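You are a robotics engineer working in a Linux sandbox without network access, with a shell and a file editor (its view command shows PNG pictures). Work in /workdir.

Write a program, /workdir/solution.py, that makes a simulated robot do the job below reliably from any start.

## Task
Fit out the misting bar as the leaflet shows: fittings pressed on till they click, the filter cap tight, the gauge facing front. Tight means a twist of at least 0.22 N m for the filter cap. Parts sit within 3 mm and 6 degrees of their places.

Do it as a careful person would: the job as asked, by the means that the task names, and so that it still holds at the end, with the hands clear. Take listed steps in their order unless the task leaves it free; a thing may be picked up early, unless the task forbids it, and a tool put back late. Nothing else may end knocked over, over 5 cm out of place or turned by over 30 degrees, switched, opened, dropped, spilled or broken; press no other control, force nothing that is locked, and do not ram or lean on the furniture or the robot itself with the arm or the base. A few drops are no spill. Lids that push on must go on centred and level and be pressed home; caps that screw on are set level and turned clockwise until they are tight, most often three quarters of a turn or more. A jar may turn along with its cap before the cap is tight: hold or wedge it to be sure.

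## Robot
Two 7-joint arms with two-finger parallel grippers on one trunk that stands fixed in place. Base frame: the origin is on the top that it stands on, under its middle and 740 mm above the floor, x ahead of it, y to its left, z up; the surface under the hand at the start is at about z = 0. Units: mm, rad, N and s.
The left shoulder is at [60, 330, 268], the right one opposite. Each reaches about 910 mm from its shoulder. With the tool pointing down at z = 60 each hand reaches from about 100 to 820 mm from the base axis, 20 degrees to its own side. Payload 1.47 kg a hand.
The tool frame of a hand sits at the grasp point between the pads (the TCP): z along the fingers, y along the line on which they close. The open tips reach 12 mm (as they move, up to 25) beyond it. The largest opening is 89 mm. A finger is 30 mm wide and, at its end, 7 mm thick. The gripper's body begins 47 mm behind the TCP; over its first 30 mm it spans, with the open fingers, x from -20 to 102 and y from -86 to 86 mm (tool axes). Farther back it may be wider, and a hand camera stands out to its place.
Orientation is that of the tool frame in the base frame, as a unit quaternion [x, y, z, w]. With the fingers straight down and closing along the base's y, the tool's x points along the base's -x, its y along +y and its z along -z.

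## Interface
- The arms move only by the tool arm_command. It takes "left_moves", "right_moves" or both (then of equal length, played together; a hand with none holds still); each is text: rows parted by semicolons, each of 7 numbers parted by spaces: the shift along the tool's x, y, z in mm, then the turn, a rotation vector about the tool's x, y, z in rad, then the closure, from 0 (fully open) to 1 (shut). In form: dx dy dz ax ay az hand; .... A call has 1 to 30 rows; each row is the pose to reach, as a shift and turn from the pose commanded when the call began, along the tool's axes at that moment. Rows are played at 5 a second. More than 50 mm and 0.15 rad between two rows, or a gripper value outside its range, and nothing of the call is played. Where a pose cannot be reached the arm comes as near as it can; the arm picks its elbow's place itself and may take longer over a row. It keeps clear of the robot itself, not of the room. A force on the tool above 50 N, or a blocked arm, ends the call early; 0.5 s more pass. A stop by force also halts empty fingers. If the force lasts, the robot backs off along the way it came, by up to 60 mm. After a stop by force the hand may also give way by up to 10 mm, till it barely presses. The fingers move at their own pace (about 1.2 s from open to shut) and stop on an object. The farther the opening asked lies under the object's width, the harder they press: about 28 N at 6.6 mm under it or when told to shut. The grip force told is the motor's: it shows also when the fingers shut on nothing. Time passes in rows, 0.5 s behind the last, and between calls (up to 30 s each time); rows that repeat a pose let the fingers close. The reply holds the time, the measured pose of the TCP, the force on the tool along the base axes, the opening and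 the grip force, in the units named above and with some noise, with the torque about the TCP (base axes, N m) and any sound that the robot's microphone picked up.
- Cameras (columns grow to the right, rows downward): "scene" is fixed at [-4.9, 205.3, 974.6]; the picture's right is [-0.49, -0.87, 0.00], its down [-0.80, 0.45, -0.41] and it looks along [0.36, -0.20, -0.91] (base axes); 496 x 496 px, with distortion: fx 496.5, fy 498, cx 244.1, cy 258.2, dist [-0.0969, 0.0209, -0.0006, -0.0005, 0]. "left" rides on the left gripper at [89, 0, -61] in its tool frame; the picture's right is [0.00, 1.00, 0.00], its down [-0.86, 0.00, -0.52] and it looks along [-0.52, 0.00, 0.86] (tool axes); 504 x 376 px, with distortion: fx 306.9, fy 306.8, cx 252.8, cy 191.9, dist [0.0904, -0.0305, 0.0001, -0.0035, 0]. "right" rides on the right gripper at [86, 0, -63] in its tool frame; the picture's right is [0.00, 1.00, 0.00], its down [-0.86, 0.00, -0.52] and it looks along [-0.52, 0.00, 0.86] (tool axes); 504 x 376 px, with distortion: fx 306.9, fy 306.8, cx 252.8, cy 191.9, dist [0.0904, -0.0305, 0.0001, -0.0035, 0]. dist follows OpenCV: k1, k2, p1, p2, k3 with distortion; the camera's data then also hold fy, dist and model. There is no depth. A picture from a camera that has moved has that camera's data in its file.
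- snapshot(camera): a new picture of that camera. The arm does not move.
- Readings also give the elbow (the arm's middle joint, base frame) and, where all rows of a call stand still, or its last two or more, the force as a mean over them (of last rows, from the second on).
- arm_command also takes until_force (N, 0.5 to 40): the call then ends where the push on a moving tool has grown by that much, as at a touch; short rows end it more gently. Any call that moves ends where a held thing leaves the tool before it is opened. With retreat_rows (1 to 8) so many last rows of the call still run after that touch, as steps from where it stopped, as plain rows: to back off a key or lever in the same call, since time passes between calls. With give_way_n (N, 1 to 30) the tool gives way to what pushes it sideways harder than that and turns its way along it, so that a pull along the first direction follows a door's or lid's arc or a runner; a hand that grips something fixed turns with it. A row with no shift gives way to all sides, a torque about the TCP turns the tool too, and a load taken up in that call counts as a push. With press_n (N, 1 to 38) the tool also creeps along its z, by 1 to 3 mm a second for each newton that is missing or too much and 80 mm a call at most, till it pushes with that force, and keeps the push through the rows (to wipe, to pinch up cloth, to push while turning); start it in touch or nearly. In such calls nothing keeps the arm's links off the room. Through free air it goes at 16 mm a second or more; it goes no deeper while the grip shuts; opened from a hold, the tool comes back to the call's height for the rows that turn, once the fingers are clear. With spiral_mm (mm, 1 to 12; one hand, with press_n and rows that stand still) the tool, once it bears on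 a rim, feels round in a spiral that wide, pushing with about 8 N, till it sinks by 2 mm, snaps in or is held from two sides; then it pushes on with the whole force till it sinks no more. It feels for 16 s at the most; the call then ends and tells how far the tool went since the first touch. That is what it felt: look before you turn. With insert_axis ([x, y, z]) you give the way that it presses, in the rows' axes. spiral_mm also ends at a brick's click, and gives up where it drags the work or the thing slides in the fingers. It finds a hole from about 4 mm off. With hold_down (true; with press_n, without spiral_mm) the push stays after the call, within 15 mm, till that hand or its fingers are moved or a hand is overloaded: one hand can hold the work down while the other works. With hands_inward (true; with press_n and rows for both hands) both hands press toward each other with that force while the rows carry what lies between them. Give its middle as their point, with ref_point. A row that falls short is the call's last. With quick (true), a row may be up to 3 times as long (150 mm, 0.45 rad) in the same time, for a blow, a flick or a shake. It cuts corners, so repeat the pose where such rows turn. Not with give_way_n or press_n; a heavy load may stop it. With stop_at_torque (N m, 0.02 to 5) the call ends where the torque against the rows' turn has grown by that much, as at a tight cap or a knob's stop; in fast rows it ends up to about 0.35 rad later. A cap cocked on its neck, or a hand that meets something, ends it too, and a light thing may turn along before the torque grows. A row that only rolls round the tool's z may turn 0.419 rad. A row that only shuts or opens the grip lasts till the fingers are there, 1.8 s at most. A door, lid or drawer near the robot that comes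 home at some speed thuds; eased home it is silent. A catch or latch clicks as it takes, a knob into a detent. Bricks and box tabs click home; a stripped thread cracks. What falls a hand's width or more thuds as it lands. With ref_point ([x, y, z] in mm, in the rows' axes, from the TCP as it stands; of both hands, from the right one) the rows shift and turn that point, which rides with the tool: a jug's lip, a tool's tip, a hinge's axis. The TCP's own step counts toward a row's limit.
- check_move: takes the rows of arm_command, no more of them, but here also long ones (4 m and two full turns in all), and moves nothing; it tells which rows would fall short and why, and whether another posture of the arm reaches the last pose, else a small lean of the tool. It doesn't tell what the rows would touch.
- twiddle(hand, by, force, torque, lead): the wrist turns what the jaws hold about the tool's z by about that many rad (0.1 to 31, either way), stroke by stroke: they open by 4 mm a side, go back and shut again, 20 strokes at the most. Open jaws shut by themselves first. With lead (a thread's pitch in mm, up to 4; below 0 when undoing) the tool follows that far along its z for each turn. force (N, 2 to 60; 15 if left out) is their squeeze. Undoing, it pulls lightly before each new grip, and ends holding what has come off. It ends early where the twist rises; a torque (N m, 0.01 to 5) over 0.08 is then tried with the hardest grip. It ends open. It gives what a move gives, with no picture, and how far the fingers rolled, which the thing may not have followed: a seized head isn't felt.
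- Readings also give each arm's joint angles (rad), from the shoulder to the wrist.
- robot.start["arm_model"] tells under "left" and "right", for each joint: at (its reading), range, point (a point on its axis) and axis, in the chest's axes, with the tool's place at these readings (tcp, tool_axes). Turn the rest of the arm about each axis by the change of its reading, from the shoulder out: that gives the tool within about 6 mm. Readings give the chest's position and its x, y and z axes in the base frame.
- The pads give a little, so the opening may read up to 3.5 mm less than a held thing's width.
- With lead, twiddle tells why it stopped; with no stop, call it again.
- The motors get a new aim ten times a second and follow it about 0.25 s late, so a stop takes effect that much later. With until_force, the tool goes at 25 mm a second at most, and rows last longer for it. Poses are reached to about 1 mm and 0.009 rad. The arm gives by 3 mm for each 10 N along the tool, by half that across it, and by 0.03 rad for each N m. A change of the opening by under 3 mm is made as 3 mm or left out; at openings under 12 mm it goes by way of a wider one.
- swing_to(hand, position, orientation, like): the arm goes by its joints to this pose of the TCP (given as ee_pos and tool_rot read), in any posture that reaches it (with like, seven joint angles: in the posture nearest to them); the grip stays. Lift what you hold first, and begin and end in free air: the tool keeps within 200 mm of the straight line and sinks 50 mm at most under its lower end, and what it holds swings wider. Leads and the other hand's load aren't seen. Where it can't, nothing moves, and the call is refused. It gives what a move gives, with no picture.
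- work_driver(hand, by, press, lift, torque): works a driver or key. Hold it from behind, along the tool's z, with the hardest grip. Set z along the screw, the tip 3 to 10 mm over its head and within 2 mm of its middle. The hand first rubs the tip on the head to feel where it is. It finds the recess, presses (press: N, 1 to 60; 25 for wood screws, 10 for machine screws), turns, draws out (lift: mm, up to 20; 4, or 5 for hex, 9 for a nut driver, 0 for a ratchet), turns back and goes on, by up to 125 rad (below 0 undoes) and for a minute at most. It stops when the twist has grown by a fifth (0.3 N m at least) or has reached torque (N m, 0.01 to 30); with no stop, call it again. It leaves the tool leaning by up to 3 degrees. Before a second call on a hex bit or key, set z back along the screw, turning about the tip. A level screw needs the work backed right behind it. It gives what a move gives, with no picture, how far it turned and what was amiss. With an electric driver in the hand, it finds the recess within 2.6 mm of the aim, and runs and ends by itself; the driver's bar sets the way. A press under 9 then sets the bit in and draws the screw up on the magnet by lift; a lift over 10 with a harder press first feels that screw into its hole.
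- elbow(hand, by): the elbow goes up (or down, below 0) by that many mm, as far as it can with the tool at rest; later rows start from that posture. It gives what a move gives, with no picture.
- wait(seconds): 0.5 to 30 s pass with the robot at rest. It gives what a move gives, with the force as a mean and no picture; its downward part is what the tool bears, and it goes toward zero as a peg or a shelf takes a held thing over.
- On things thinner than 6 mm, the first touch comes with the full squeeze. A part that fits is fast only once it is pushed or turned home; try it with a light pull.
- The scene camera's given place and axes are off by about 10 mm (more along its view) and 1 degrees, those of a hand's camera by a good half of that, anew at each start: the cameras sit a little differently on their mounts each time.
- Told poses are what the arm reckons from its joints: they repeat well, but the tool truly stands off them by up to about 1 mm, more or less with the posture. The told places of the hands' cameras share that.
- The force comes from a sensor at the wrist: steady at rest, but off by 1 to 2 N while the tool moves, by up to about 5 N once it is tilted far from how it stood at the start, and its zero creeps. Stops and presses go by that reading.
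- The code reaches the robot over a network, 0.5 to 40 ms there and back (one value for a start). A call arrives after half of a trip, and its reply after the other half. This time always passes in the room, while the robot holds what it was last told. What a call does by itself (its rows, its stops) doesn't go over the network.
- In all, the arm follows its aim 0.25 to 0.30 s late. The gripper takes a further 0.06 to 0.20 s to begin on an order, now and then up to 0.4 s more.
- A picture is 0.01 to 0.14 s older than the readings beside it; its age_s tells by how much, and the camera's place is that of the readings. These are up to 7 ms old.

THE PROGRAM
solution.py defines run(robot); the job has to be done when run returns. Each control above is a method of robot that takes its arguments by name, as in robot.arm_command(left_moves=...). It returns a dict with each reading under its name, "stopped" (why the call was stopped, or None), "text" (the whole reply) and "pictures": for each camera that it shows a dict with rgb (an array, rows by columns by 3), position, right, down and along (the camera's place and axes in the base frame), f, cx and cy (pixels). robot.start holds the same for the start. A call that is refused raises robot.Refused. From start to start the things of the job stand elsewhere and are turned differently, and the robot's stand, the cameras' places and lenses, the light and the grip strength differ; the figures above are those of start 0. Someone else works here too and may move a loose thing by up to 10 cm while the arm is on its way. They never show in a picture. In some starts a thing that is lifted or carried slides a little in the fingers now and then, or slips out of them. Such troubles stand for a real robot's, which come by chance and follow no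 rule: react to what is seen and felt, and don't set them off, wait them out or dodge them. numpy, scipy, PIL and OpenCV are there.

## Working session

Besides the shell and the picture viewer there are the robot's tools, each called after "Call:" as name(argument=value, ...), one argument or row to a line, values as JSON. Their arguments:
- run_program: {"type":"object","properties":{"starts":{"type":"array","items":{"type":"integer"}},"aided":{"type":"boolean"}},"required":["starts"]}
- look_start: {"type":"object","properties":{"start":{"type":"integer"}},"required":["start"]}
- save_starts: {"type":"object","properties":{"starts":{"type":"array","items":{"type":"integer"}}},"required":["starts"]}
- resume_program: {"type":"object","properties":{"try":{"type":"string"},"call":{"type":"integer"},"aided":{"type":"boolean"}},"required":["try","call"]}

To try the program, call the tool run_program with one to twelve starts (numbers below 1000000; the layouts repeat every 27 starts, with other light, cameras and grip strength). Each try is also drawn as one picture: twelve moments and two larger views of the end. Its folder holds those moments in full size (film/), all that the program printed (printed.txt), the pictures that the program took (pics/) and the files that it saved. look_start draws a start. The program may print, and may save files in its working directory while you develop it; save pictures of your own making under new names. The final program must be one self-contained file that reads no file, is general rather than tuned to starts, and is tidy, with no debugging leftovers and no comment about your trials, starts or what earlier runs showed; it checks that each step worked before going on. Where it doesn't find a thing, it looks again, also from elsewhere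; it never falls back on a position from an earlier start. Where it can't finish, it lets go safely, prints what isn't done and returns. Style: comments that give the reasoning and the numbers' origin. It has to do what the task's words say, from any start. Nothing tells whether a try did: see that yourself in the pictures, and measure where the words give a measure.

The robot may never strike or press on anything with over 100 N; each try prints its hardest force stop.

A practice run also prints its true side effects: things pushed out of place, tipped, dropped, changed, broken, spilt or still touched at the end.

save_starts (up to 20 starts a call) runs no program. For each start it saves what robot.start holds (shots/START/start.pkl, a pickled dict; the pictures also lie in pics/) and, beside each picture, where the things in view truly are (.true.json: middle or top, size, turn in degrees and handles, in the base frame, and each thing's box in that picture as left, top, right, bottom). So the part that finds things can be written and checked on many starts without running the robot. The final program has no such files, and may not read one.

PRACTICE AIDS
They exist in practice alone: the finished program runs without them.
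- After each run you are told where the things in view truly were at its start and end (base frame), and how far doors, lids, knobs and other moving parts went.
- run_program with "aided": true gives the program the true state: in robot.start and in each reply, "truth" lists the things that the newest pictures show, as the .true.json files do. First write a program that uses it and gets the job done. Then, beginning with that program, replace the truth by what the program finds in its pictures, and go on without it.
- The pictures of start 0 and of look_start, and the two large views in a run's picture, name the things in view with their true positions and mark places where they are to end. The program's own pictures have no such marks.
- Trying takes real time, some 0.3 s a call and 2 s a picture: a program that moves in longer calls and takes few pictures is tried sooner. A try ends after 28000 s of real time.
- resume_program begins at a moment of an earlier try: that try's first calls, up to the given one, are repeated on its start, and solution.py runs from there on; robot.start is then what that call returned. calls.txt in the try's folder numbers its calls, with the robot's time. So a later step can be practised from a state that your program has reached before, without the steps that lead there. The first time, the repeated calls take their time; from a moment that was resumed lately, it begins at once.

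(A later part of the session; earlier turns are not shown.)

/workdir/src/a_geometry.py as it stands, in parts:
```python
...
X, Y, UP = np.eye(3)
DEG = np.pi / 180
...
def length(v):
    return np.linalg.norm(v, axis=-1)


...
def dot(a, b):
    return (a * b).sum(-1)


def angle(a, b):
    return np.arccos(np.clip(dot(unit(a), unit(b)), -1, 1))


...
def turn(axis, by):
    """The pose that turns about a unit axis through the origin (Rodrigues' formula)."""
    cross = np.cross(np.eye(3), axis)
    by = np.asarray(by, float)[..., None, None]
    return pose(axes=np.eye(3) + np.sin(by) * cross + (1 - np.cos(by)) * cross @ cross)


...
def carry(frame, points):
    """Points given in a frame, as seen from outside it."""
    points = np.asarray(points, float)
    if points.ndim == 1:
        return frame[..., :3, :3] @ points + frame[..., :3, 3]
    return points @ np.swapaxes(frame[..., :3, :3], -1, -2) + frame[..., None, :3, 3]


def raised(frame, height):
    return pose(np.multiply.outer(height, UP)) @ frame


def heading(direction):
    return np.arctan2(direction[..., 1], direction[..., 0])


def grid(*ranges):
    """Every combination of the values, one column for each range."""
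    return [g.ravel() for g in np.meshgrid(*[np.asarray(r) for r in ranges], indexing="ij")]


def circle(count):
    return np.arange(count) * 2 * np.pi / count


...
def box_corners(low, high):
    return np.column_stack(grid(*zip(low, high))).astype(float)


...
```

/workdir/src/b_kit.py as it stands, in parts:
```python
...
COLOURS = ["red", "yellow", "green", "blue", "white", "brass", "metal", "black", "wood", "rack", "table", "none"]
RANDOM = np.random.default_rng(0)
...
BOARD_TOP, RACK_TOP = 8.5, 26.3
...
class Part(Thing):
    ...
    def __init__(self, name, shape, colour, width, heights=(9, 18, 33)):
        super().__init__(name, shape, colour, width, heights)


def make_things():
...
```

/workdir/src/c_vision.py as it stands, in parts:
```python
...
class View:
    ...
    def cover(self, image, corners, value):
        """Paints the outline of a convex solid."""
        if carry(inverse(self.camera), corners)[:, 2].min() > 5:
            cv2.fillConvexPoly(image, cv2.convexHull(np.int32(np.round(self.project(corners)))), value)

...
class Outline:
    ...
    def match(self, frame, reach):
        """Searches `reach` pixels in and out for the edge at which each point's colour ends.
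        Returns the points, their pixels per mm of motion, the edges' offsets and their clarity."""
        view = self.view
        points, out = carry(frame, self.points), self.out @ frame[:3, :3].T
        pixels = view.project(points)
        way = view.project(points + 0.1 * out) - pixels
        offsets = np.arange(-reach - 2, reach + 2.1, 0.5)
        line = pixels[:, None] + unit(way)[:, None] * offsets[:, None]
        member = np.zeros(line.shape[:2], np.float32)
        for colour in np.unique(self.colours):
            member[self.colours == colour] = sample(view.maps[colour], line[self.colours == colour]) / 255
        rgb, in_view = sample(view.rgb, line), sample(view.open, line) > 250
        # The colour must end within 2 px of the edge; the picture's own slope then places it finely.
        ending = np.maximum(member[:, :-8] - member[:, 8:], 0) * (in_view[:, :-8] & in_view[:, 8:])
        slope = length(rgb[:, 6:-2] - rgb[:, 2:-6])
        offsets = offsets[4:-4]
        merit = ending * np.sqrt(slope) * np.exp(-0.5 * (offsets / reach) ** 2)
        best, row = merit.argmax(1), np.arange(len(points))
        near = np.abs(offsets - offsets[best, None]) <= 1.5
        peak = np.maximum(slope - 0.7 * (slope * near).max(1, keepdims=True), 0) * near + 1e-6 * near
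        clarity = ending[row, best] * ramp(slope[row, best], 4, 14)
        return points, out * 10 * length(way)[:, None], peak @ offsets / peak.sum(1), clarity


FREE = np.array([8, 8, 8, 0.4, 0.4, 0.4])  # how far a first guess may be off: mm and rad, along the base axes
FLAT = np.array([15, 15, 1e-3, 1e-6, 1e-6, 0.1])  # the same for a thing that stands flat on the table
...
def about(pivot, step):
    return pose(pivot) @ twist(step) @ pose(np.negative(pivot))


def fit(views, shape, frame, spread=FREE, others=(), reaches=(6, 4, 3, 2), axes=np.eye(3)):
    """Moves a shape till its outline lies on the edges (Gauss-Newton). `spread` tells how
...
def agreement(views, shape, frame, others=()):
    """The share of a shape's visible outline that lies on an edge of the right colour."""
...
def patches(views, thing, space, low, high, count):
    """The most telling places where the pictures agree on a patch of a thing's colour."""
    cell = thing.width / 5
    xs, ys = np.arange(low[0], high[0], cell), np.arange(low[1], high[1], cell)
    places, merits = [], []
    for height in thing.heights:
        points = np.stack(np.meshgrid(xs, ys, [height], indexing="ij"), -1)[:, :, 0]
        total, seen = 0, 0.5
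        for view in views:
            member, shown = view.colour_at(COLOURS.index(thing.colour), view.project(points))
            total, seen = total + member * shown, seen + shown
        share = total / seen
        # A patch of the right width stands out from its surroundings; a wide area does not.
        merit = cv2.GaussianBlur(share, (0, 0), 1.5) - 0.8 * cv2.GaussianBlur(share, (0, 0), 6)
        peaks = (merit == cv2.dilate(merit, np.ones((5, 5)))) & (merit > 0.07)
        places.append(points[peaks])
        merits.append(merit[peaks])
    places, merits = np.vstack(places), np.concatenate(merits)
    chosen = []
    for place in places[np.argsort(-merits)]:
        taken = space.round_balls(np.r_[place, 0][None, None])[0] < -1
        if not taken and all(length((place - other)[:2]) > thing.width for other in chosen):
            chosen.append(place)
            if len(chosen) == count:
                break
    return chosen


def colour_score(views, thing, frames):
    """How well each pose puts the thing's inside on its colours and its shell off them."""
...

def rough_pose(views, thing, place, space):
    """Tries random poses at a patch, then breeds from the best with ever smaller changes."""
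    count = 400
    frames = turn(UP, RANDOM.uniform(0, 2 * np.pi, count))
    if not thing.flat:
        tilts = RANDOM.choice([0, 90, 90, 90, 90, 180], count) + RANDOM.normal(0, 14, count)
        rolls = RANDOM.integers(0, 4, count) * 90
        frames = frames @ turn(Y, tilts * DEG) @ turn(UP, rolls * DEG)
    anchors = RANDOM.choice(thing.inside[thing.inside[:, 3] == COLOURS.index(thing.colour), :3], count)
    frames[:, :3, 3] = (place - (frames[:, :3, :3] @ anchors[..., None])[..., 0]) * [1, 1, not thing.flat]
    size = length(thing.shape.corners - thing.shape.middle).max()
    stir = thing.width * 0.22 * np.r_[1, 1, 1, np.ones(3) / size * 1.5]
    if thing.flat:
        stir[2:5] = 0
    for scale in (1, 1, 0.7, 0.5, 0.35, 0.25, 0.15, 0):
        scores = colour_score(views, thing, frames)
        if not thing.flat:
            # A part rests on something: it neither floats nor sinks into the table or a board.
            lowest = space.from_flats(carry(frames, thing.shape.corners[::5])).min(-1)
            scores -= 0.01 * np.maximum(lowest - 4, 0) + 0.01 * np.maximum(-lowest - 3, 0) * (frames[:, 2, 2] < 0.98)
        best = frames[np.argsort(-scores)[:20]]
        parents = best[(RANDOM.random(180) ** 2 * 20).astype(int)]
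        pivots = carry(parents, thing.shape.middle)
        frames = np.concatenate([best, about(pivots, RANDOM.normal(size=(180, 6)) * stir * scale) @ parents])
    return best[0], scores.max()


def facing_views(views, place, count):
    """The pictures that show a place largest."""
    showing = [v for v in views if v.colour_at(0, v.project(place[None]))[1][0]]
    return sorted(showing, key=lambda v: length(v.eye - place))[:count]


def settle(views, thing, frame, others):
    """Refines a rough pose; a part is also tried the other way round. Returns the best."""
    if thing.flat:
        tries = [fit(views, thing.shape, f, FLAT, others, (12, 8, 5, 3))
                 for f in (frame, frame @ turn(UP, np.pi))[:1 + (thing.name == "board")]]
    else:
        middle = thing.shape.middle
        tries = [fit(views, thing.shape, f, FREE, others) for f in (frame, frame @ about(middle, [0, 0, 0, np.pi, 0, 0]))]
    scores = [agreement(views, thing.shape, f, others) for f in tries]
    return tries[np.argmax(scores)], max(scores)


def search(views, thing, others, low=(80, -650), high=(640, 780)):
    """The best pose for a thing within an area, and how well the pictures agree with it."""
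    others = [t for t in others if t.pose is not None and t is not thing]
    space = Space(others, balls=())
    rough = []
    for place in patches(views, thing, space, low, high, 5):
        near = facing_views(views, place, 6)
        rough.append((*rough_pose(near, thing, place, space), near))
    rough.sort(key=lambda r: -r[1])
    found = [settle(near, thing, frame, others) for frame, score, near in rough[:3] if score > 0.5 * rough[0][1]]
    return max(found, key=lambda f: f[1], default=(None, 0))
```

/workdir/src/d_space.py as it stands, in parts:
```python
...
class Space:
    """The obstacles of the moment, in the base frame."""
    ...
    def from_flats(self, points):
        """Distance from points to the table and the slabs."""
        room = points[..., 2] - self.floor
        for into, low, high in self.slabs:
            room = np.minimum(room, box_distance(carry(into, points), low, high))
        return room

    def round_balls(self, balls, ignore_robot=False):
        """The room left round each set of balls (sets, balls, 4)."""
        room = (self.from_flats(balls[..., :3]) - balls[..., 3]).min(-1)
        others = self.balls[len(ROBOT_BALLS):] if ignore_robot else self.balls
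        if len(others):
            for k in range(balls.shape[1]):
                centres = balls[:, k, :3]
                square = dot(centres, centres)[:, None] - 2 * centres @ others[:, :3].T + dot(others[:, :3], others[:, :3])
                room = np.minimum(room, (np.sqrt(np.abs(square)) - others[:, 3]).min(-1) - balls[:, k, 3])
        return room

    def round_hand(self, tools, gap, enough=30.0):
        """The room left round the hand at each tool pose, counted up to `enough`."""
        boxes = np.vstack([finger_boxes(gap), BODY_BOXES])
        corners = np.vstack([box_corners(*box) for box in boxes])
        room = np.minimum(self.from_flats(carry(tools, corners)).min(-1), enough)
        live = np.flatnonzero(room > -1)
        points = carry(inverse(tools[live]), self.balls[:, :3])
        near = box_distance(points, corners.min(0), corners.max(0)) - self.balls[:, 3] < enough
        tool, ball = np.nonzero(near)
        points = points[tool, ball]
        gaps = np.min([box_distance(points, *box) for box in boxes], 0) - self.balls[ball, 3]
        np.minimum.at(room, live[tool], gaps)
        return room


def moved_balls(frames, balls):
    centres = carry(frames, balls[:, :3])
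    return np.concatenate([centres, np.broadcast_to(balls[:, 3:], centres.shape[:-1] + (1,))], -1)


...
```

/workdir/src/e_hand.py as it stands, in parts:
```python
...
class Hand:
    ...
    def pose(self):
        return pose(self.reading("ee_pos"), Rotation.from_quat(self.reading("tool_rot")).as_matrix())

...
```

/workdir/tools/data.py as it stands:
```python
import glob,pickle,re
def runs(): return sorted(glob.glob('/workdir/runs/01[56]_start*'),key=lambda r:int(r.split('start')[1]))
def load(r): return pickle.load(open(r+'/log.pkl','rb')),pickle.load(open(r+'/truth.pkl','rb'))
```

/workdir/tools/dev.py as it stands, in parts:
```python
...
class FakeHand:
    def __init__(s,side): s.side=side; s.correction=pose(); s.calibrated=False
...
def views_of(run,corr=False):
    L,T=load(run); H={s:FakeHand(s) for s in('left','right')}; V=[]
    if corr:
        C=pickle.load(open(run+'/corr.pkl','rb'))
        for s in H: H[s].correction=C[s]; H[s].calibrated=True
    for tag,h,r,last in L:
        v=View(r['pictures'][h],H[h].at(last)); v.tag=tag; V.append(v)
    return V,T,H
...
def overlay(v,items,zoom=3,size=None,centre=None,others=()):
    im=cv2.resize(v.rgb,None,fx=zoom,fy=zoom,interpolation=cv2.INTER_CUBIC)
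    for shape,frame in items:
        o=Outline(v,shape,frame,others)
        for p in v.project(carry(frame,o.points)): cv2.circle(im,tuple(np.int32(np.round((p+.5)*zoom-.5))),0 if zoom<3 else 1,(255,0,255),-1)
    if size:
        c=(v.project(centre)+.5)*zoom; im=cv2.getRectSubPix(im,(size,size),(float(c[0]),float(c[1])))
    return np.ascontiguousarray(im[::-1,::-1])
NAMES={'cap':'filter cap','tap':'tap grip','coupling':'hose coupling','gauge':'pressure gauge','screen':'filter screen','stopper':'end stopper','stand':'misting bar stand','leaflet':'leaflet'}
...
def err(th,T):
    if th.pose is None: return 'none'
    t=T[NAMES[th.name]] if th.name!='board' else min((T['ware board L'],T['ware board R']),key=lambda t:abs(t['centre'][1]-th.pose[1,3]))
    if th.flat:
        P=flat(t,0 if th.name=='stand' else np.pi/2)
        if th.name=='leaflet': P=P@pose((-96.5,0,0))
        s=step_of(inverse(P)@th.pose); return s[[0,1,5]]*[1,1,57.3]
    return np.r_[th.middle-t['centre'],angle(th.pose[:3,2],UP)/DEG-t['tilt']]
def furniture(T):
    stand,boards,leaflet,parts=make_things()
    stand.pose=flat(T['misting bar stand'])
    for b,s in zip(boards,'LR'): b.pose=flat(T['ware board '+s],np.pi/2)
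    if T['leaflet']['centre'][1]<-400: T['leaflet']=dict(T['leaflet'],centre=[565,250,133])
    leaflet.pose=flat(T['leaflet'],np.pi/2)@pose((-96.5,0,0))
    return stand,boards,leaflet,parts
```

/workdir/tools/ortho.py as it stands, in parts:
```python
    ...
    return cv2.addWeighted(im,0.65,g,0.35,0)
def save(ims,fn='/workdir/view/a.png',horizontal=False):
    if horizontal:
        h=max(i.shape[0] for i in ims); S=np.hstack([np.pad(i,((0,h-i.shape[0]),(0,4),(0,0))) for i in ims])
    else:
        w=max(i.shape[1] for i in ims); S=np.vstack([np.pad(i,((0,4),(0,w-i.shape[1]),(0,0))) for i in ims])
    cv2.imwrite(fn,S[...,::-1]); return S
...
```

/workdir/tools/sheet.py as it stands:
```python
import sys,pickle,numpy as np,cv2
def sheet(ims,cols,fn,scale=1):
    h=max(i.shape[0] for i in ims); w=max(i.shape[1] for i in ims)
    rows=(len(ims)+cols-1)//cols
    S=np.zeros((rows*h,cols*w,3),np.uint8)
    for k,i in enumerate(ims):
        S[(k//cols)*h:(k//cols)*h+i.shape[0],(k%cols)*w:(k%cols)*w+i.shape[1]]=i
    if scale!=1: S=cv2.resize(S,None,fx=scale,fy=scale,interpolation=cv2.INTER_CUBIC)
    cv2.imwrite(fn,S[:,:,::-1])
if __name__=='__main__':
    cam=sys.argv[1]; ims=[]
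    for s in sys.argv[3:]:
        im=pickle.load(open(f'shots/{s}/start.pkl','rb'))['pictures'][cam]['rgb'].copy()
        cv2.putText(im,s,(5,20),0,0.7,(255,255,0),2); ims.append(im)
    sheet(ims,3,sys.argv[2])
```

```bash
cd /workdir; python3 - <<'E'
s=open('src/d_space.py').read()
s=s.replace('''    def round_balls(self, balls, ignore_robot=False):''','''    def ground(self, points):
        """The height of the table, board, rack or plate under each point."""
        height = np.zeros(points.shape[:-1])
        for into, low, high in self.slabs:
            if into[2, 2] > 0.99 and high[2] <= RACK_TOP:
                flat = carry(into, points)[..., :2]
                height = np.maximum(height, high[2] * ((flat > low[:2]) & (flat < high[:2])).all(-1))
        return height

    def round_balls(self, balls, ignore_robot=False):''')
open('src/d_space.py','w').write(s)
s=open('src/c_vision.py').read()
a=s.index('def rough_pose'); b=s.index('def facing_views')
s=s[:a]+'''def hovering(part, frames, space):
    """How far each pose floats over what lies under it. Upright on a rack, a spigot is in a hole."""
    points = carry(frames, part.shape.corners[::2])
    height = (points[..., 2] - space.ground(points)).min(-1)
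    racked = (frames[..., 2, 2] > 0.96) & (space.ground(frames[..., :3, 3]) == RACK_TOP)
    return height + part.spigot * racked


def rough_pose(views, thing, place, space):
    """Tries random poses at a patch, then breeds from the best with ever smaller changes."""
    count = 600
    frames = turn(UP, RANDOM.uniform(0, 2 * np.pi, count))
    if not thing.flat:
        tilts = RANDOM.choice([0, 90, 90, 90, 180], count) + RANDOM.normal(0, 15, count) * RANDOM.integers(0, 2, count)
        rolls = RANDOM.integers(0, 4, count) * 90
        frames = frames @ turn(Y, tilts * DEG) @ turn(UP, rolls * DEG)
    anchors = RANDOM.choice(thing.inside[thing.inside[:, 3] == COLOURS.index(thing.colour), :3], count)
    frames[:, :3, 3] = (place - (frames[:, :3, :3] @ anchors[..., None])[..., 0]) * [1, 1, 0]
    size = length(thing.shape.corners - thing.shape.middle).max()
    stir = thing.width * 0.22 * np.r_[1, 1, 0, np.array([not thing.flat, not thing.flat, 1]) / size * 1.2]
    for scale in (1, 1, 0.7, 0.5, 0.35, 0.25, 0.15, 0):
        if not thing.flat:
            frames = raised(frames, -hovering(thing, frames, space))
        scores = colour_score(views, thing, frames)
        best = frames[np.argsort(-scores)[:30]]
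        parents = best[(RANDOM.random(170) ** 2 * 30).astype(int)]
        pivots = carry(parents, thing.shape.middle)
        frames = np.concatenate([best, about(pivots, RANDOM.normal(size=(170, 6)) * stir * scale) @ parents])
    return best[0], scores.max()


'''+s[b:]
a=s.index('def settle'); b=s.index('def search')
s=s[:a]+'''def merit(views, thing, frame, others):
    """How sure it is that a thing stands in a pose: by its edges, its colours and its footing."""
    score = (agreement(views, thing.shape, frame, others) + colour_score(views, thing, frame)) / 2
    if thing.flat:
        return score
    space = Space(others, balls=())
    buried = -space.from_balls(moved_balls(frame, thing.shape.balls)[None])[0]
    return score - 0.03 * max(abs(hovering(thing, frame, space)) - 3, 0) - 0.03 * max(buried - 4, 0)


def settle(views, thing, frame, others):
    """Refines a rough pose, also the other way round. Returns the better one and its merit."""
    if thing.flat:
        tries = [fit(views, thing.shape, f, FLAT, others, (12, 8, 5, 3))
                 for f in (frame, frame @ turn(UP, np.pi))[:1 + (thing.name == "board")]]
    else:
        middle = thing.shape.middle
        tries = [fit(views, thing.shape, f, FREE, others) for f in (frame, frame @ about(middle, [0, 0, 0, 0, np.pi, 0]))]
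    return max(((f, merit(views, thing, f, others)) for f in tries), key=lambda found: found[1])


'''+s[b:]
s=s.replace('''        merit = ending * np.sqrt(slope)''','''        rating = ending * np.sqrt(slope)''').replace("best, row = merit.argmax(1)","best, row = rating.argmax(1)")
s=s.replace('''    places, merits = [], []''','''    places, ratings = [], []''').replace('''        merit = cv2.Gauss''','''        rating = cv2.Gauss''').replace("peaks = (merit == cv2.dilate(merit, np.ones((5, 5)))) & (merit > 0.07)","peaks = (rating == cv2.dilate(rating, np.ones((5, 5)))) & (rating > 0.07)").replace("merits.append(merit[peaks])","ratings.append(rating[peaks])").replace("places, merits = np.vstack(places), np.concatenate(merits)","places, ratings = np.vstack(places), np.concatenate(ratings)").replace("np.argsort(-merits)","np.argsort(-ratings)")
s=s.replace("taken = space.round_balls(np.r_[place, 0][None, None])[0] < -1","taken = space.from_balls(np.r_[place, 0][None, None])[0] < 1")
open('src/c_vision.py','w').write(s)
s=open('src/d_space.py').read()
a=s.index('    def round_balls'); b=s.index('    def round_hand')
s=s[:a]+'''    def from_balls(self, balls):
        """The room between each set of balls (sets, balls, 4) and the obstacles' balls."""
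        room, others = np.full(len(balls), np.inf), self.balls
        for k in range(balls.shape[1] if len(others) else 0):
            centres = balls[:, k, :3]
            square = dot(centres, centres)[:, None] - 2 * centres @ others[:, :3].T + dot(others[:, :3], others[:, :3])
            room = np.minimum(room, (np.sqrt(np.abs(square)) - others[:, 3]).min(-1) - balls[:, k, 3])
        return room

    def round_balls(self, balls):
        """The room left round each set of balls."""
        return np.minimum((self.from_flats(balls[..., :3]) - balls[..., 3]).min(-1), self.from_balls(balls))

'''+s[b:]
open('src/d_space.py','w').write(s)
s=open('src/b_kit.py').read()
s=s.replace('''        super().__init__(name, shape, colour, width, heights)
''','''        super().__init__(name, shape, colour, width, heights)
        self.spigot = 16.0 if name in ("gauge", "stopper") or "riser" in name else 0.0
''')
open('src/b_kit.py','w').write(s)
E
cat > tools/test_parts.py <<'E'
exec(open('/workdir/tools/dev.py').read())
for run in runs()[int(sys.argv[1])::2]:
    V,T,H=views_of(run,True)
    stand,boards,leaflet,parts=furniture(T)
    for h,b in zip(H.values(),boards):
        b.pose=fit([v for v in V if v.hand is h],b.shape,b.pose,FLAT,(),(3,2))
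    use=[v for v in V if v.tag in('high','stand','board')]
    t0=time.time(); out=[]
    for p in parts:
        p.pose,a=search(use,p,[stand,*boards,leaflet,*parts])
        e=err(p,T)
        if p.name in('cap','tap','screen') and not isinstance(e,str) and abs(e[3])>100: e[3]=180-e[3]-2*T[NAMES[p.name]]['tilt']
        bad=isinstance(e,str) or length(e[:3])>3.5 or abs(e[3])>8
        out.append(f"{p.name[:1]+p.name.split()[1][:3] if ' ' in p.name else p.name} {a:.2f}"+(f" BAD {np.round(e).astype(int)}" if bad else ''))
    print(run[-8:],f'{time.time()-t0:.0f}s','; '.join(out),flush=True)
    pickle.dump({p.name:p.pose for p in parts},open(run+'/found.pkl','wb'))
E
cat > tools/par.sh <<'E'
#!/bin/bash
export OMP_NUM_THREADS=1 OPENBLAS_NUM_THREADS=1
f=$1; shift
python3 $f 0 "$@" > /tmp/o0 2>&1 & python3 $f 1 "$@" > /tmp/o1 2>&1; wait; cat /tmp/o0 /tmp/o1
E
chmod +x tools/par.sh; tools/par.sh tools/test_parts.py
```

```text
5_start1 13s gris 0.59; yris 0.57; rris 0.66; cap 0.56 BAD [-2  1 -3  2]; tap 0.59 BAD [ 1  1 -1 99]; coupling 0.36; gauge 0.46 BAD [-1  1 -3  0]; screen 0.20 BAD [136  69 -15  55]; gnoz 0.53 BAD [ -7   3   6 -87]; ynoz 0.71; rnoz 0.69; stopper 0.76
6_start6 13s gris 0.62; yris 0.64; rris 0.70; cap 0.28 BAD [ 2  1 17 48]; tap 0.83; coupling 0.33; gauge 0.46; screen 0.17 BAD [ 18 274   0 -11]; gnoz 0.75; ynoz 0.73; rnoz 0.76; stopper 0.66
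6_start8 14s gris 0.52; yris 0.60; rris 0.66; cap 0.53 BAD [ 0 -1 -4  2]; tap 0.73; coupling 0.31 BAD [-113  182   18   74]; gauge 0.45; screen 0.36 BAD [ 0 -2 -4  1]; gnoz 0.61 BAD [  7   2   5 -85]; ynoz 0.28 BAD [ -51 -869   -2  -69]; rnoz 0.72; stopper 0.66
_start10 15s gris 0.45; yris 0.59; rris 0.62; cap 0.47 BAD [ 0  0 -4  3]; tap 0.77; coupling 0.28 BAD [-34 -57   8 -72]; gauge 0.36 BAD [  2   0   2 -10]; screen 0.33; gnoz 0.61; ynoz 0.39 BAD [ -85 -820   -7  -41]; rnoz 0.54 BAD [ 3  9  4 72]; stopper 0.55
_start13 15s gris 0.53; yris 0.55; rris 0.67; cap 0.28 BAD [ 2  2  7 25]; tap 0.80; coupling 0.31 BAD [110 -59   5  17]; gauge 0.23 BAD [-286  684    0   11]; screen 0.48; gnoz 0.75; ynoz 0.35; rnoz 0.39 BAD [-10  -1   5 -96]; stopper 0.74
_start19 14s gris 0.61; yris 0.56; rris 0.64; cap 0.27 BAD [ 1 -2  6 53]; tap 0.61 BAD [ 0  1 -1 71]; coupling 0.50; gauge 0.27 BAD [-12 -19  19  54]; screen 0.33; gnoz 0.77; ynoz 0.71; rnoz 0.72; stopper 0.55 BAD [ 2  0  0 -9]
_start22 13s gris 0.54; yris 0.60; rris 0.68; cap 0.50; tap 0.72; coupling 0.56; gauge 0.45; screen 0.27 BAD [ 96 203 -23  90]; gnoz 0.74; ynoz 0.58 BAD [  6   1   8 -74]; rnoz 0.54 BAD [ -4   7   6 -86]; stopper 0.74
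6_start3 14s gris 0.52; yris 0.56; rris 0.69; cap 0.44 BAD [ 2 -1 -5  3]; tap 0.43 BAD [ 1  1 -4 35]; coupling 0.37 BAD [ 67 -13   8  23]; gauge 0.12 BAD [-336  663    4   26]; screen 0.14 BAD [203 189 -10  98]; gnoz 0.73; ynoz 0.34 BAD [-58   4  -5 -14]; rnoz 0.66; stopper 0.75
6_start7 14s gris 0.59; yris 0.57; rris 0.64; cap 0.49; tap 0.76; coupling 0.44; gauge 0.23 BAD [-327  661   11   45]; screen 0.22 BAD [138 183 -12  47]; gnoz 0.72 BAD [3 1 0 1]; ynoz 0.70; rnoz 0.56 BAD [ -2  -4   5 -84]; stopper 0.67
6_start9 14s gris 0.62; yris 0.64; rris 0.69; cap 0.42 BAD [-1  0 -3  5]; tap 0.83; coupling 0.33 BAD [-42  97  19 -78]; gauge 0.34 BAD [ -2   0   3 -24]; screen 0.29; gnoz 0.77; ynoz 0.24 BAD [  21 -799   -3  -33]; rnoz 0.77; stopper 0.54 BAD [-169 -225    9  -66]
_start12 15s gris 0.60; yris 0.64; rris 0.68; cap 0.45 BAD [ 0  0 -4  2]; tap 0.72 BAD [-1  1 -2 60]; coupling 0.27 BAD [-190  -28   -8   37]; gauge 0.37; screen 0.46; gnoz 0.35 BAD [-340  384    3  -69]; ynoz 0.29 BAD [182  31   9   2]; rnoz 0.57 BAD [ 10   3   9 -81]; stopper 0.72
_start16 14s gris 0.60; yris 0.62; rris 0.74; cap 0.08 BAD [ 0  0 -2 87]; tap 0.81; coupling 0.24 BAD [67 94  9 30]; gauge 0.25 BAD [-329  757    0   11]; screen 0.50; gnoz 0.72; ynoz 0.39; rnoz 0.51 BAD [  7  -3   8 -90]; stopper 0.74
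_start20 15s gris 0.58; yris 0.69; rris 0.67; cap 0.18 BAD [-1  3  2 47]; tap 0.79; coupling 0.43; gauge 0.41; screen 0.33 BAD [ 0  1 -4  3]; gnoz 0.52 BAD [ -3  -8   5 -76]; ynoz 0.51 BAD [  5   0   6 -81]; rnoz 0.74; stopper 0.68
_start24 14s gris 0.55; yris 0.60; rris 0.67; cap 0.42; tap 0.76; coupling 0.51; gauge 0.51; screen 0.09 BAD [136 113 -30  92]; gnoz 0.70; ynoz 0.69; rnoz 0.72; stopper 0.71
```

```bash
cd /workdir
cat > tools/label.py <<'E'
exec(open('/workdir/tools/dev.py').read())
for run in runs()[int(sys.argv[1])::2]:
    V,T,H=views_of(run,True)
    stand,boards,leaflet,parts=furniture(T)
    for h,b in zip(H.values(),boards):
        b.pose=fit([v for v in V if v.hand is h],b.shape,b.pose,FLAT,(),(3,2))
    others=[stand,*boards]
    for p in parts:
        t=T[NAMES[p.name]]; c=np.array(t['centre'],float)
        near=facing_views(V,c,7)
        hd,roll=grid(circle(72),circle(24) if p.name in('gauge','tap') else [0])
        F=turn(UP,hd)@turn(Y,t['tilt']*DEG)@turn(UP,roll)
        if p.name in('gauge','tap'):
            e=(heading(F[:,:3,0])/DEG-t['yaw']+180)%360-180; F=F[np.abs(e)<6]
        F[:,:3,3]=c-F[:,:3,:3]@p.shape.middle
        s=colour_score(near,p,F); o=np.argsort(-s); cand=[]
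        for i in o:
            if all(angle(F[i,:3,2],f[:3,2])>0.5 for f in cand): cand.append(F[i])
            if len(cand)==3: break
        cand=[fit(near,p.shape,f,np.array([1.5,1.5,.7,.02,.02,.2]),others,(4,3,2)) for f in cand]
        p.pose=max(cand,key=lambda f:agreement(near,p.shape,f,others)+colour_score(near,p,f))
    pickle.dump({**{p.name:p.pose for p in parts},'boards':[b.pose for b in boards]},open(run+'/label.pkl','wb'))
E
time tools/par.sh tools/label.py
cat > tools/showlabel.py <<'E'
exec(open('/workdir/tools/dev.py').read())
names=sys.argv[2:]; ims=[]
for n in names:
  for run in runs():
    V,T,H=views_of(run,True); F=pickle.load(open(run+'/'+sys.argv[1]+'.pkl','rb'))
    p=[p for p in make_things()[3] if p.name==n][0]; p.pose=F[n]
    v=facing_views(V,p.middle,1)[0]
    z=min(5,250/(1.25*max(np.ptp(p.shape.corners,axis=0).max(),45)*307/length(v.eye-p.middle)))
    im=overlay(v,[(p.shape,p.pose)],z,250,p.middle); cv2.putText(im,run.split('start')[1],(3,14),0,.5,(255,255,0),1); ims.append(im)
sheet(ims,7,'/workdir/view/a.png')
E
python3 tools/showlabel.py label cap screen gauge
```

```text
real	0m12.641s
user	0m24.147s
sys	0m0.651s
```

View /workdir/view/a.png

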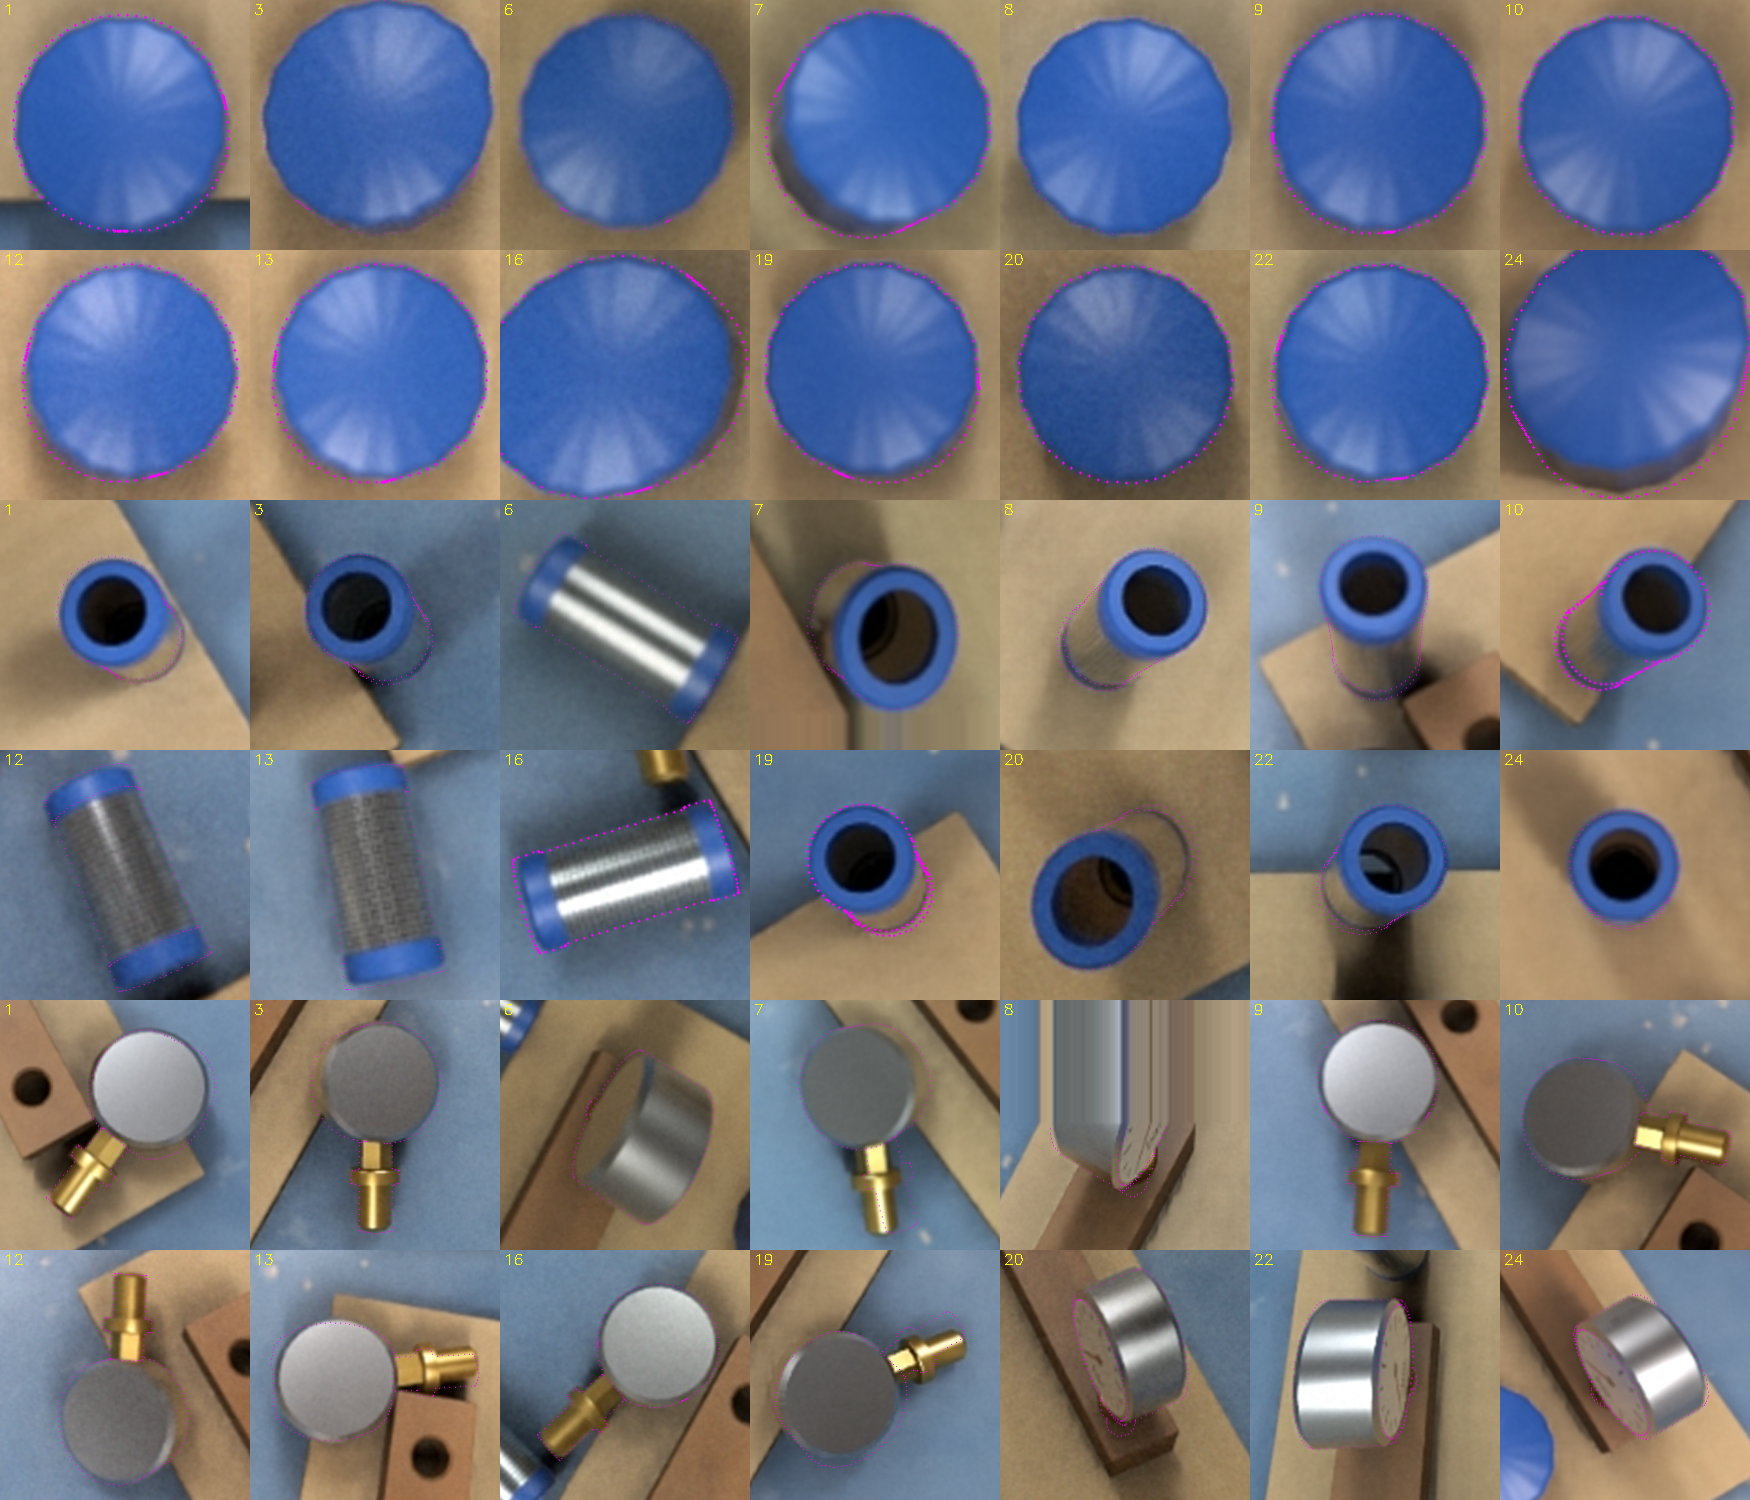

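```bash
cd /workdir; sed -i "s/cv2.circle(im,tuple(np.int32(np.round((p+.5)\*zoom-.5))),0 if zoom<3 else 1/cv2.circle(im,tuple(np.int32(np.round((p+.5)*zoom-.5))),0 if zoom<2.1 else 1/" tools/dev.py; python3 tools/showlabel.py label coupling "yellow nozzle" tap
```

```text
(no output)
```

View /workdir/view/a.png

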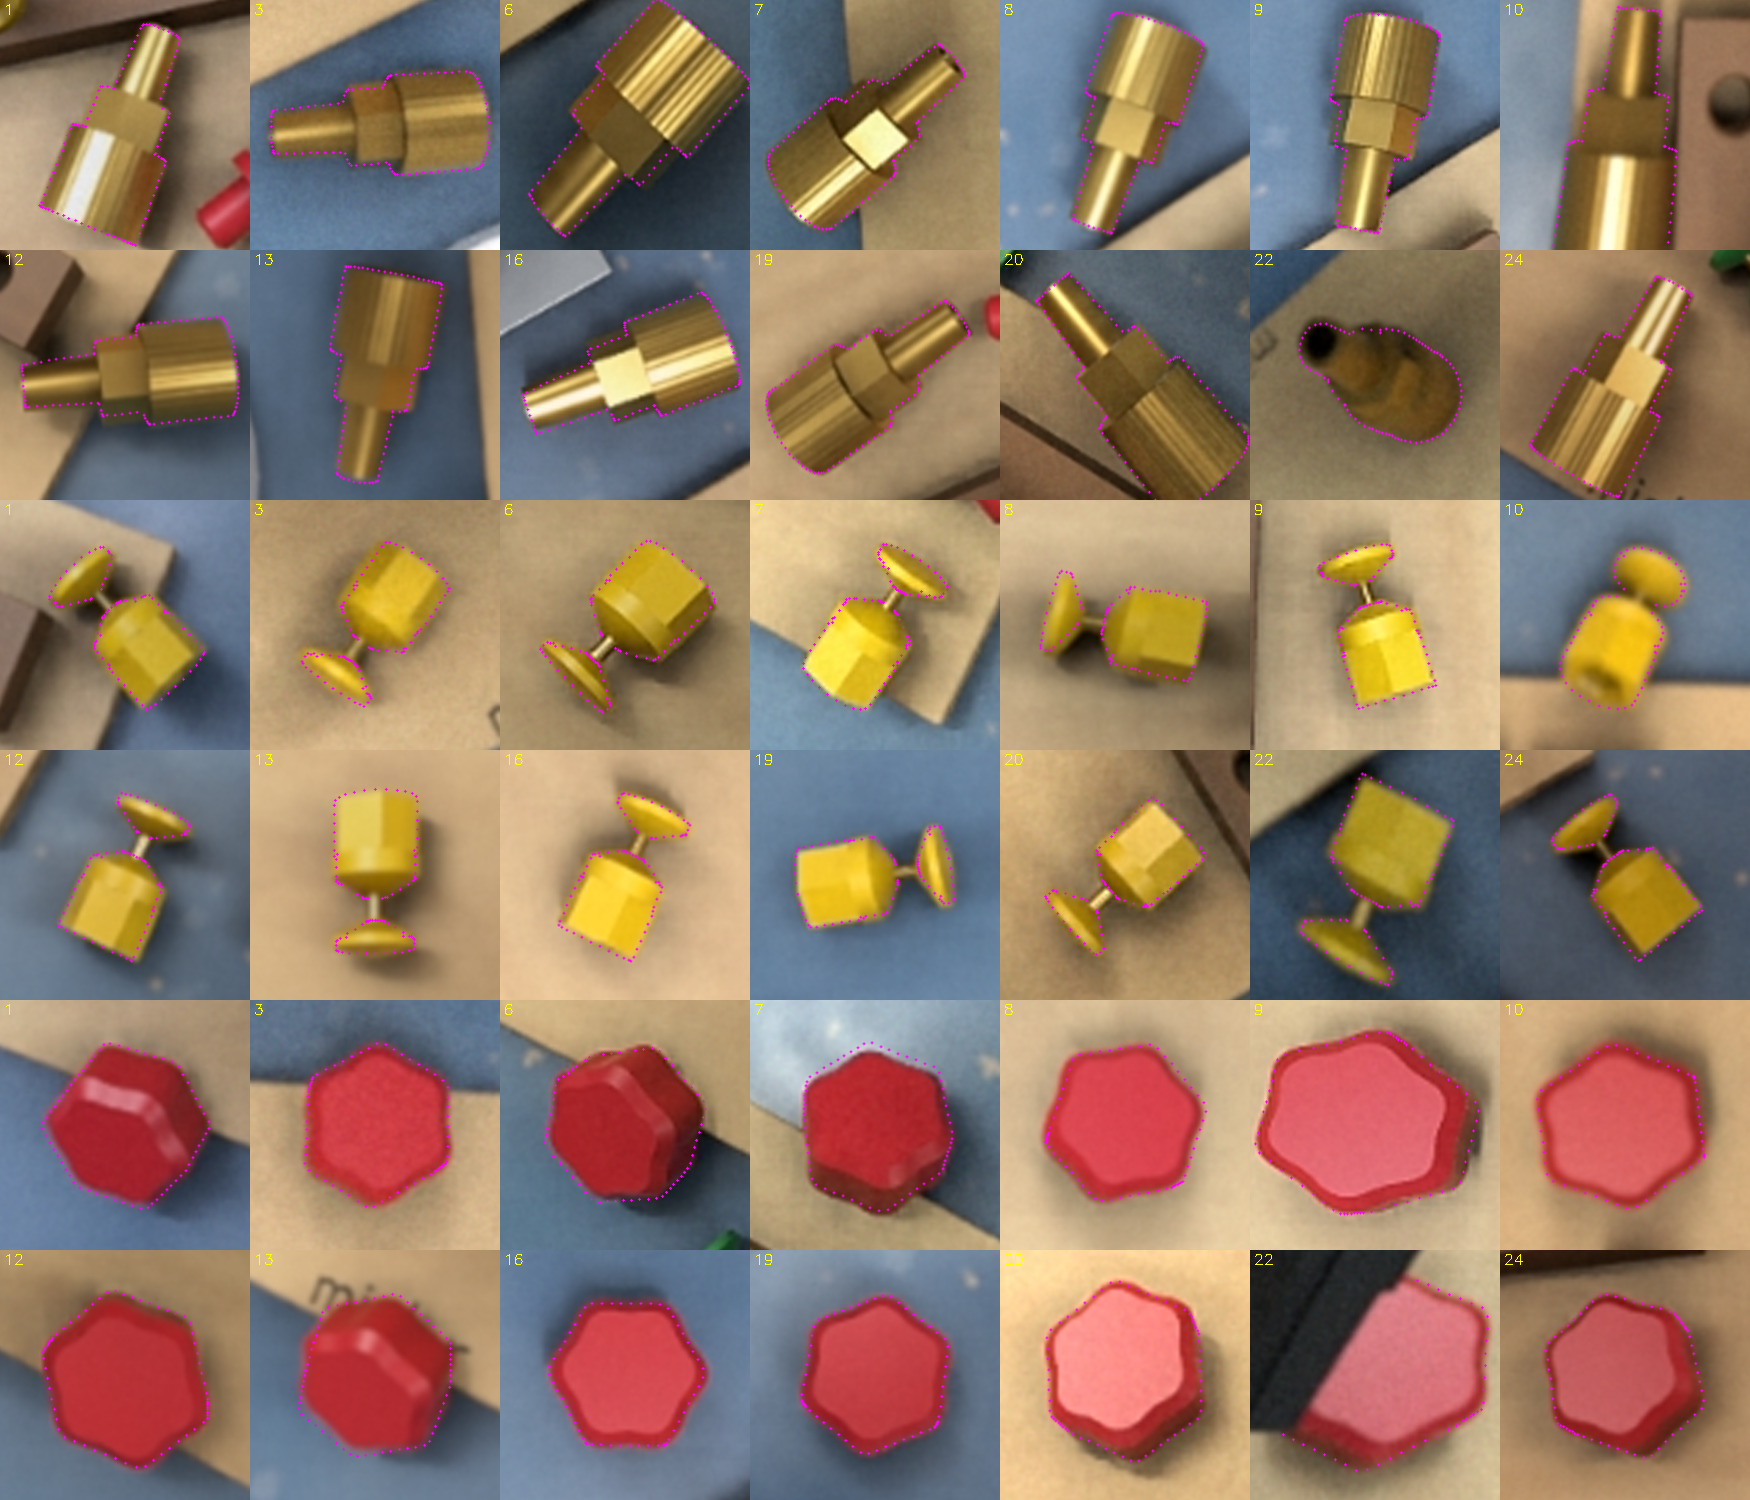

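```bash
cd /workdir; cat > tools/pixels.py <<'E'
exec(open('/workdir/tools/dev.py').read())
D=[]
CL=COLOURS+['mesh','cap','face','gbrass']
for ri,run in enumerate(runs()):
    V,T,H=views_of(run,True); F=pickle.load(open(run+'/label.pkl','rb'))
    stand,boards,leaflet,parts=furniture(T)
    for b,P in zip(boards,F['boards']): b.pose=P
    for p in parts: p.pose=F[p.name]
    for vi,v in enumerate(V):
        lab=np.zeros(v.rgb.shape[:2],np.uint8)
        v.cover(lab,box_corners((150,v.eye[1]-1,0),(151,v.eye[1],1)),0)
        for x,y in zip(*grid(np.arange(140,440,30),np.arange(-420,560,30))):
            if y>boards[1].pose[1,3]-110: v.cover(lab,box_corners((x,y,0),(x+30,y+30,0)),1+CL.index('table'))
        for b in boards:
            for pc in b.shape.pieces: v.cover(lab,carry(b.pose,pc.corners),1+CL.index(pc.colour))
        items=[(length(carry(t.pose,pc.middle)-v.eye),t,pc) for t in [stand,*parts] for pc in t.shape.pieces]
        v.cover(lab,carry(stand.pose,box_corners((-150,-65,0),(150,65,30))),0)
        for d,t,pc in sorted(items,key=lambda i:-i[0]):
            c=pc.colour
            if t.name=='screen' and c=='metal': c='mesh'
            if t.name=='cap' and c=='blue': c='cap'
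            if t.name=='gauge' and c=='white': c='face'
            v.cover(lab,carry(t.pose,pc.corners),0 if c=='none' else 1+CL.index(c))
        k=np.ones((3,3),np.uint8); good=(cv2.erode(lab,k)==cv2.dilate(lab,k))&(lab>0)&(cv2.erode(v.open,np.ones((9,9)))>0)
        rgb=cv2.GaussianBlur(v.rgb.astype(np.float32),(0,0),.6)
        med=np.median(v.rgb.max(-1))
        for c in np.unique(lab[good]):
            px=rgb[good&(lab==c)]; px=px[RANDOM.random(len(px))<(0.01 if CL[c-1] in('table','wood') else .1 if CL[c-1] in('rack','cap') else .5)]
            D.append(np.c_[px,np.tile([c-1,ri,v.hand.side=='left',med,vi],(len(px),1))])
D=np.vstack(D).astype(np.float32); pickle.dump((D,CL),open('/workdir/view/pixels.pkl','wb')); print(D.shape)
L=np.log(D[:,:3]+8); u,v=L[:,0]-L[:,1],L[:,2]-L[:,1]
for ri in range(14):
    for s in (0,1):
        m=(D[:,4]==ri)&(D[:,5]==s); print(ri,s,*[f"{c} {np.median(u[m&(D[:,3]==CL.index(c))]):.2f} {np.median(v[m&(D[:,3]==CL.index(c))]):.2f} {np.median(D[m&(D[:,3]==CL.index(c)),1]):.0f} |" for c in('table','wood','white','yellow','brass')])
E
python3 tools/pixels.py 2>&1 | grep -v Warn; python3 -c "import matplotlib; print(matplotlib.__version__)"
```

```text
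(1425107, 8)
0 0 table -0.19 0.18 141 | wood 0.14 -0.24 162 | white 0.00 -0.02 214 | yellow 0.11 -0.89 205 | brass 0.18 -0.53 97 |
0 1 table -0.20 0.21 124 | wood 0.13 -0.20 170 | white -0.01 0.03 188 | yellow 0.18 -1.15 120 | brass 0.19 -0.54 108 |
1 0 table -0.18 0.15 136 | wood 0.16 -0.27 154 | white 0.01 -0.03 213 | yellow 0.20 -1.21 147 | brass 0.17 -0.50 97 |
1 1 table -0.18 0.16 140 | wood 0.15 -0.26 183 | white -0.00 -0.01 170 | yellow 0.21 -1.22 136 | brass 0.20 -0.57 101 |
2 0 table -0.19 0.12 126 | wood 0.15 -0.32 137 | white -0.01 -0.07 189 | yellow 0.17 -1.08 132 | brass 0.14 -0.55 83 |
2 1 table -0.18 0.13 115 | wood 0.15 -0.30 157 | white -0.00 -0.06 162 | yellow 0.23 -1.35 102 | brass 0.19 -0.63 87 |
3 0 table -0.24 0.16 143 | wood 0.10 -0.27 158 | white -0.05 -0.02 217 | yellow 0.10 -1.09 179 | brass 0.07 -0.43 80 |
3 1 table -0.20 0.13 148 | wood 0.12 -0.28 195 | white -0.02 -0.04 216 | yellow 0.19 -1.30 140 | brass 0.17 -0.61 122 |
4 0 table -0.22 0.19 141 | wood 0.11 -0.22 161 | white -0.02 -0.00 217 | yellow 0.12 -1.12 181 | brass 0.14 -0.48 86 |
4 1 table -0.21 0.19 145 | wood 0.12 -0.22 187 | white -0.01 0.00 216 | yellow 0.17 -1.26 150 | brass 0.15 -0.51 111 |
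5 0 table -0.19 0.19 151 | wood 0.14 -0.23 165 | white -0.00 0.00 225 | yellow 0.15 -0.96 195 | brass 0.17 -0.48 96 |
5 1 table -0.21 0.19 137 | wood 0.12 -0.23 195 | white -0.03 0.00 137 | yellow 0.17 -1.33 144 | brass 0.17 -0.57 101 |
6 0 table -0.16 0.15 131 | wood 0.17 -0.28 149 | white 0.02 -0.04 213 | yellow 0.20 -1.19 170 | brass 0.22 -0.59 87 |
6 1 table -0.14 0.13 121 | wood 0.19 -0.31 170 | white 0.03 -0.06 183 | yellow 0.24 -1.26 126 | brass 0.26 -0.64 85 |
7 0 table -0.15 0.15 134 | wood 0.18 -0.27 157 | white 0.03 -0.03 207 | yellow 0.19 -1.02 165 | brass 0.22 -0.56 95 |
7 1 table -0.16 0.14 127 | wood 0.17 -0.28 165 | white 0.01 -0.04 188 | yellow 0.21 -1.28 132 | brass 0.20 -0.59 87 |
8 0 table -0.14 0.14 145 | wood 0.18 -0.28 166 | white 0.03 -0.04 225 | yellow 0.16 -0.94 194 | brass 0.20 -0.50 117 |
8 1 table -0.15 0.15 127 | wood 0.16 -0.28 172 | white 0.01 -0.03 191 | yellow 0.22 -1.14 134 | brass 0.23 -0.59 89 |
9 0 table -0.19 0.16 141 | wood 0.14 -0.28 152 | white -0.00 -0.04 216 | yellow 0.16 -1.10 171 | brass 0.19 -0.57 83 |
9 1 table -0.17 0.17 126 | wood 0.16 -0.25 177 | white 0.01 -0.02 164 | yellow 0.21 -1.22 146 | brass 0.21 -0.57 86 |
10 0 table -0.18 0.16 133 | wood 0.15 -0.27 150 | white 0.00 -0.01 216 | yellow 0.17 -1.05 143 | brass 0.16 -0.51 93 |
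10 1 table -0.17 0.16 137 | wood 0.16 -0.27 173 | white 0.01 -0.03 221 | yellow 0.21 -1.26 129 | brass 0.23 -0.62 98 |
11 0 table -0.17 0.14 120 | wood 0.16 -0.30 134 | white 0.01 -0.05 185 | yellow 0.20 -1.23 117 | brass 0.19 -0.56 78 |
11 1 table -0.16 0.11 137 | wood 0.18 -0.33 181 | white 0.00 -0.06 246 | yellow 0.23 -1.28 125 | brass 0.23 -0.66 94 |
12 0 table -0.22 0.17 135 | wood 0.12 -0.26 148 | white -0.02 -0.02 213 | yellow 0.14 -1.19 196 | brass 0.26 -0.63 81 |
12 1 table -0.24 0.19 123 | wood 0.10 -0.24 167 | white -0.04 -0.00 173 | yellow 0.14 -1.14 127 | brass 0.24 -0.66 86 |
13 0 table -0.15 0.17 124 | wood 0.18 -0.28 150 | white 0.03 -0.03 204 | yellow 0.19 -1.08 147 | brass 0.21 -0.51 70 |
13 1 table -0.12 0.14 101 | wood 0.21 -0.30 134 | white 0.06 -0.05 163 | yellow 0.27 -1.37 108 | brass 0.27 -0.64 87 |Traceback (most recent call last):
  File "<string>", line 1, in <module>
    import matplotlib; print(matplotlib.__version__)
    ^^^^^^^^^^^^^^^^^
ModuleNotFoundError: No module named 'matplotlib'
```

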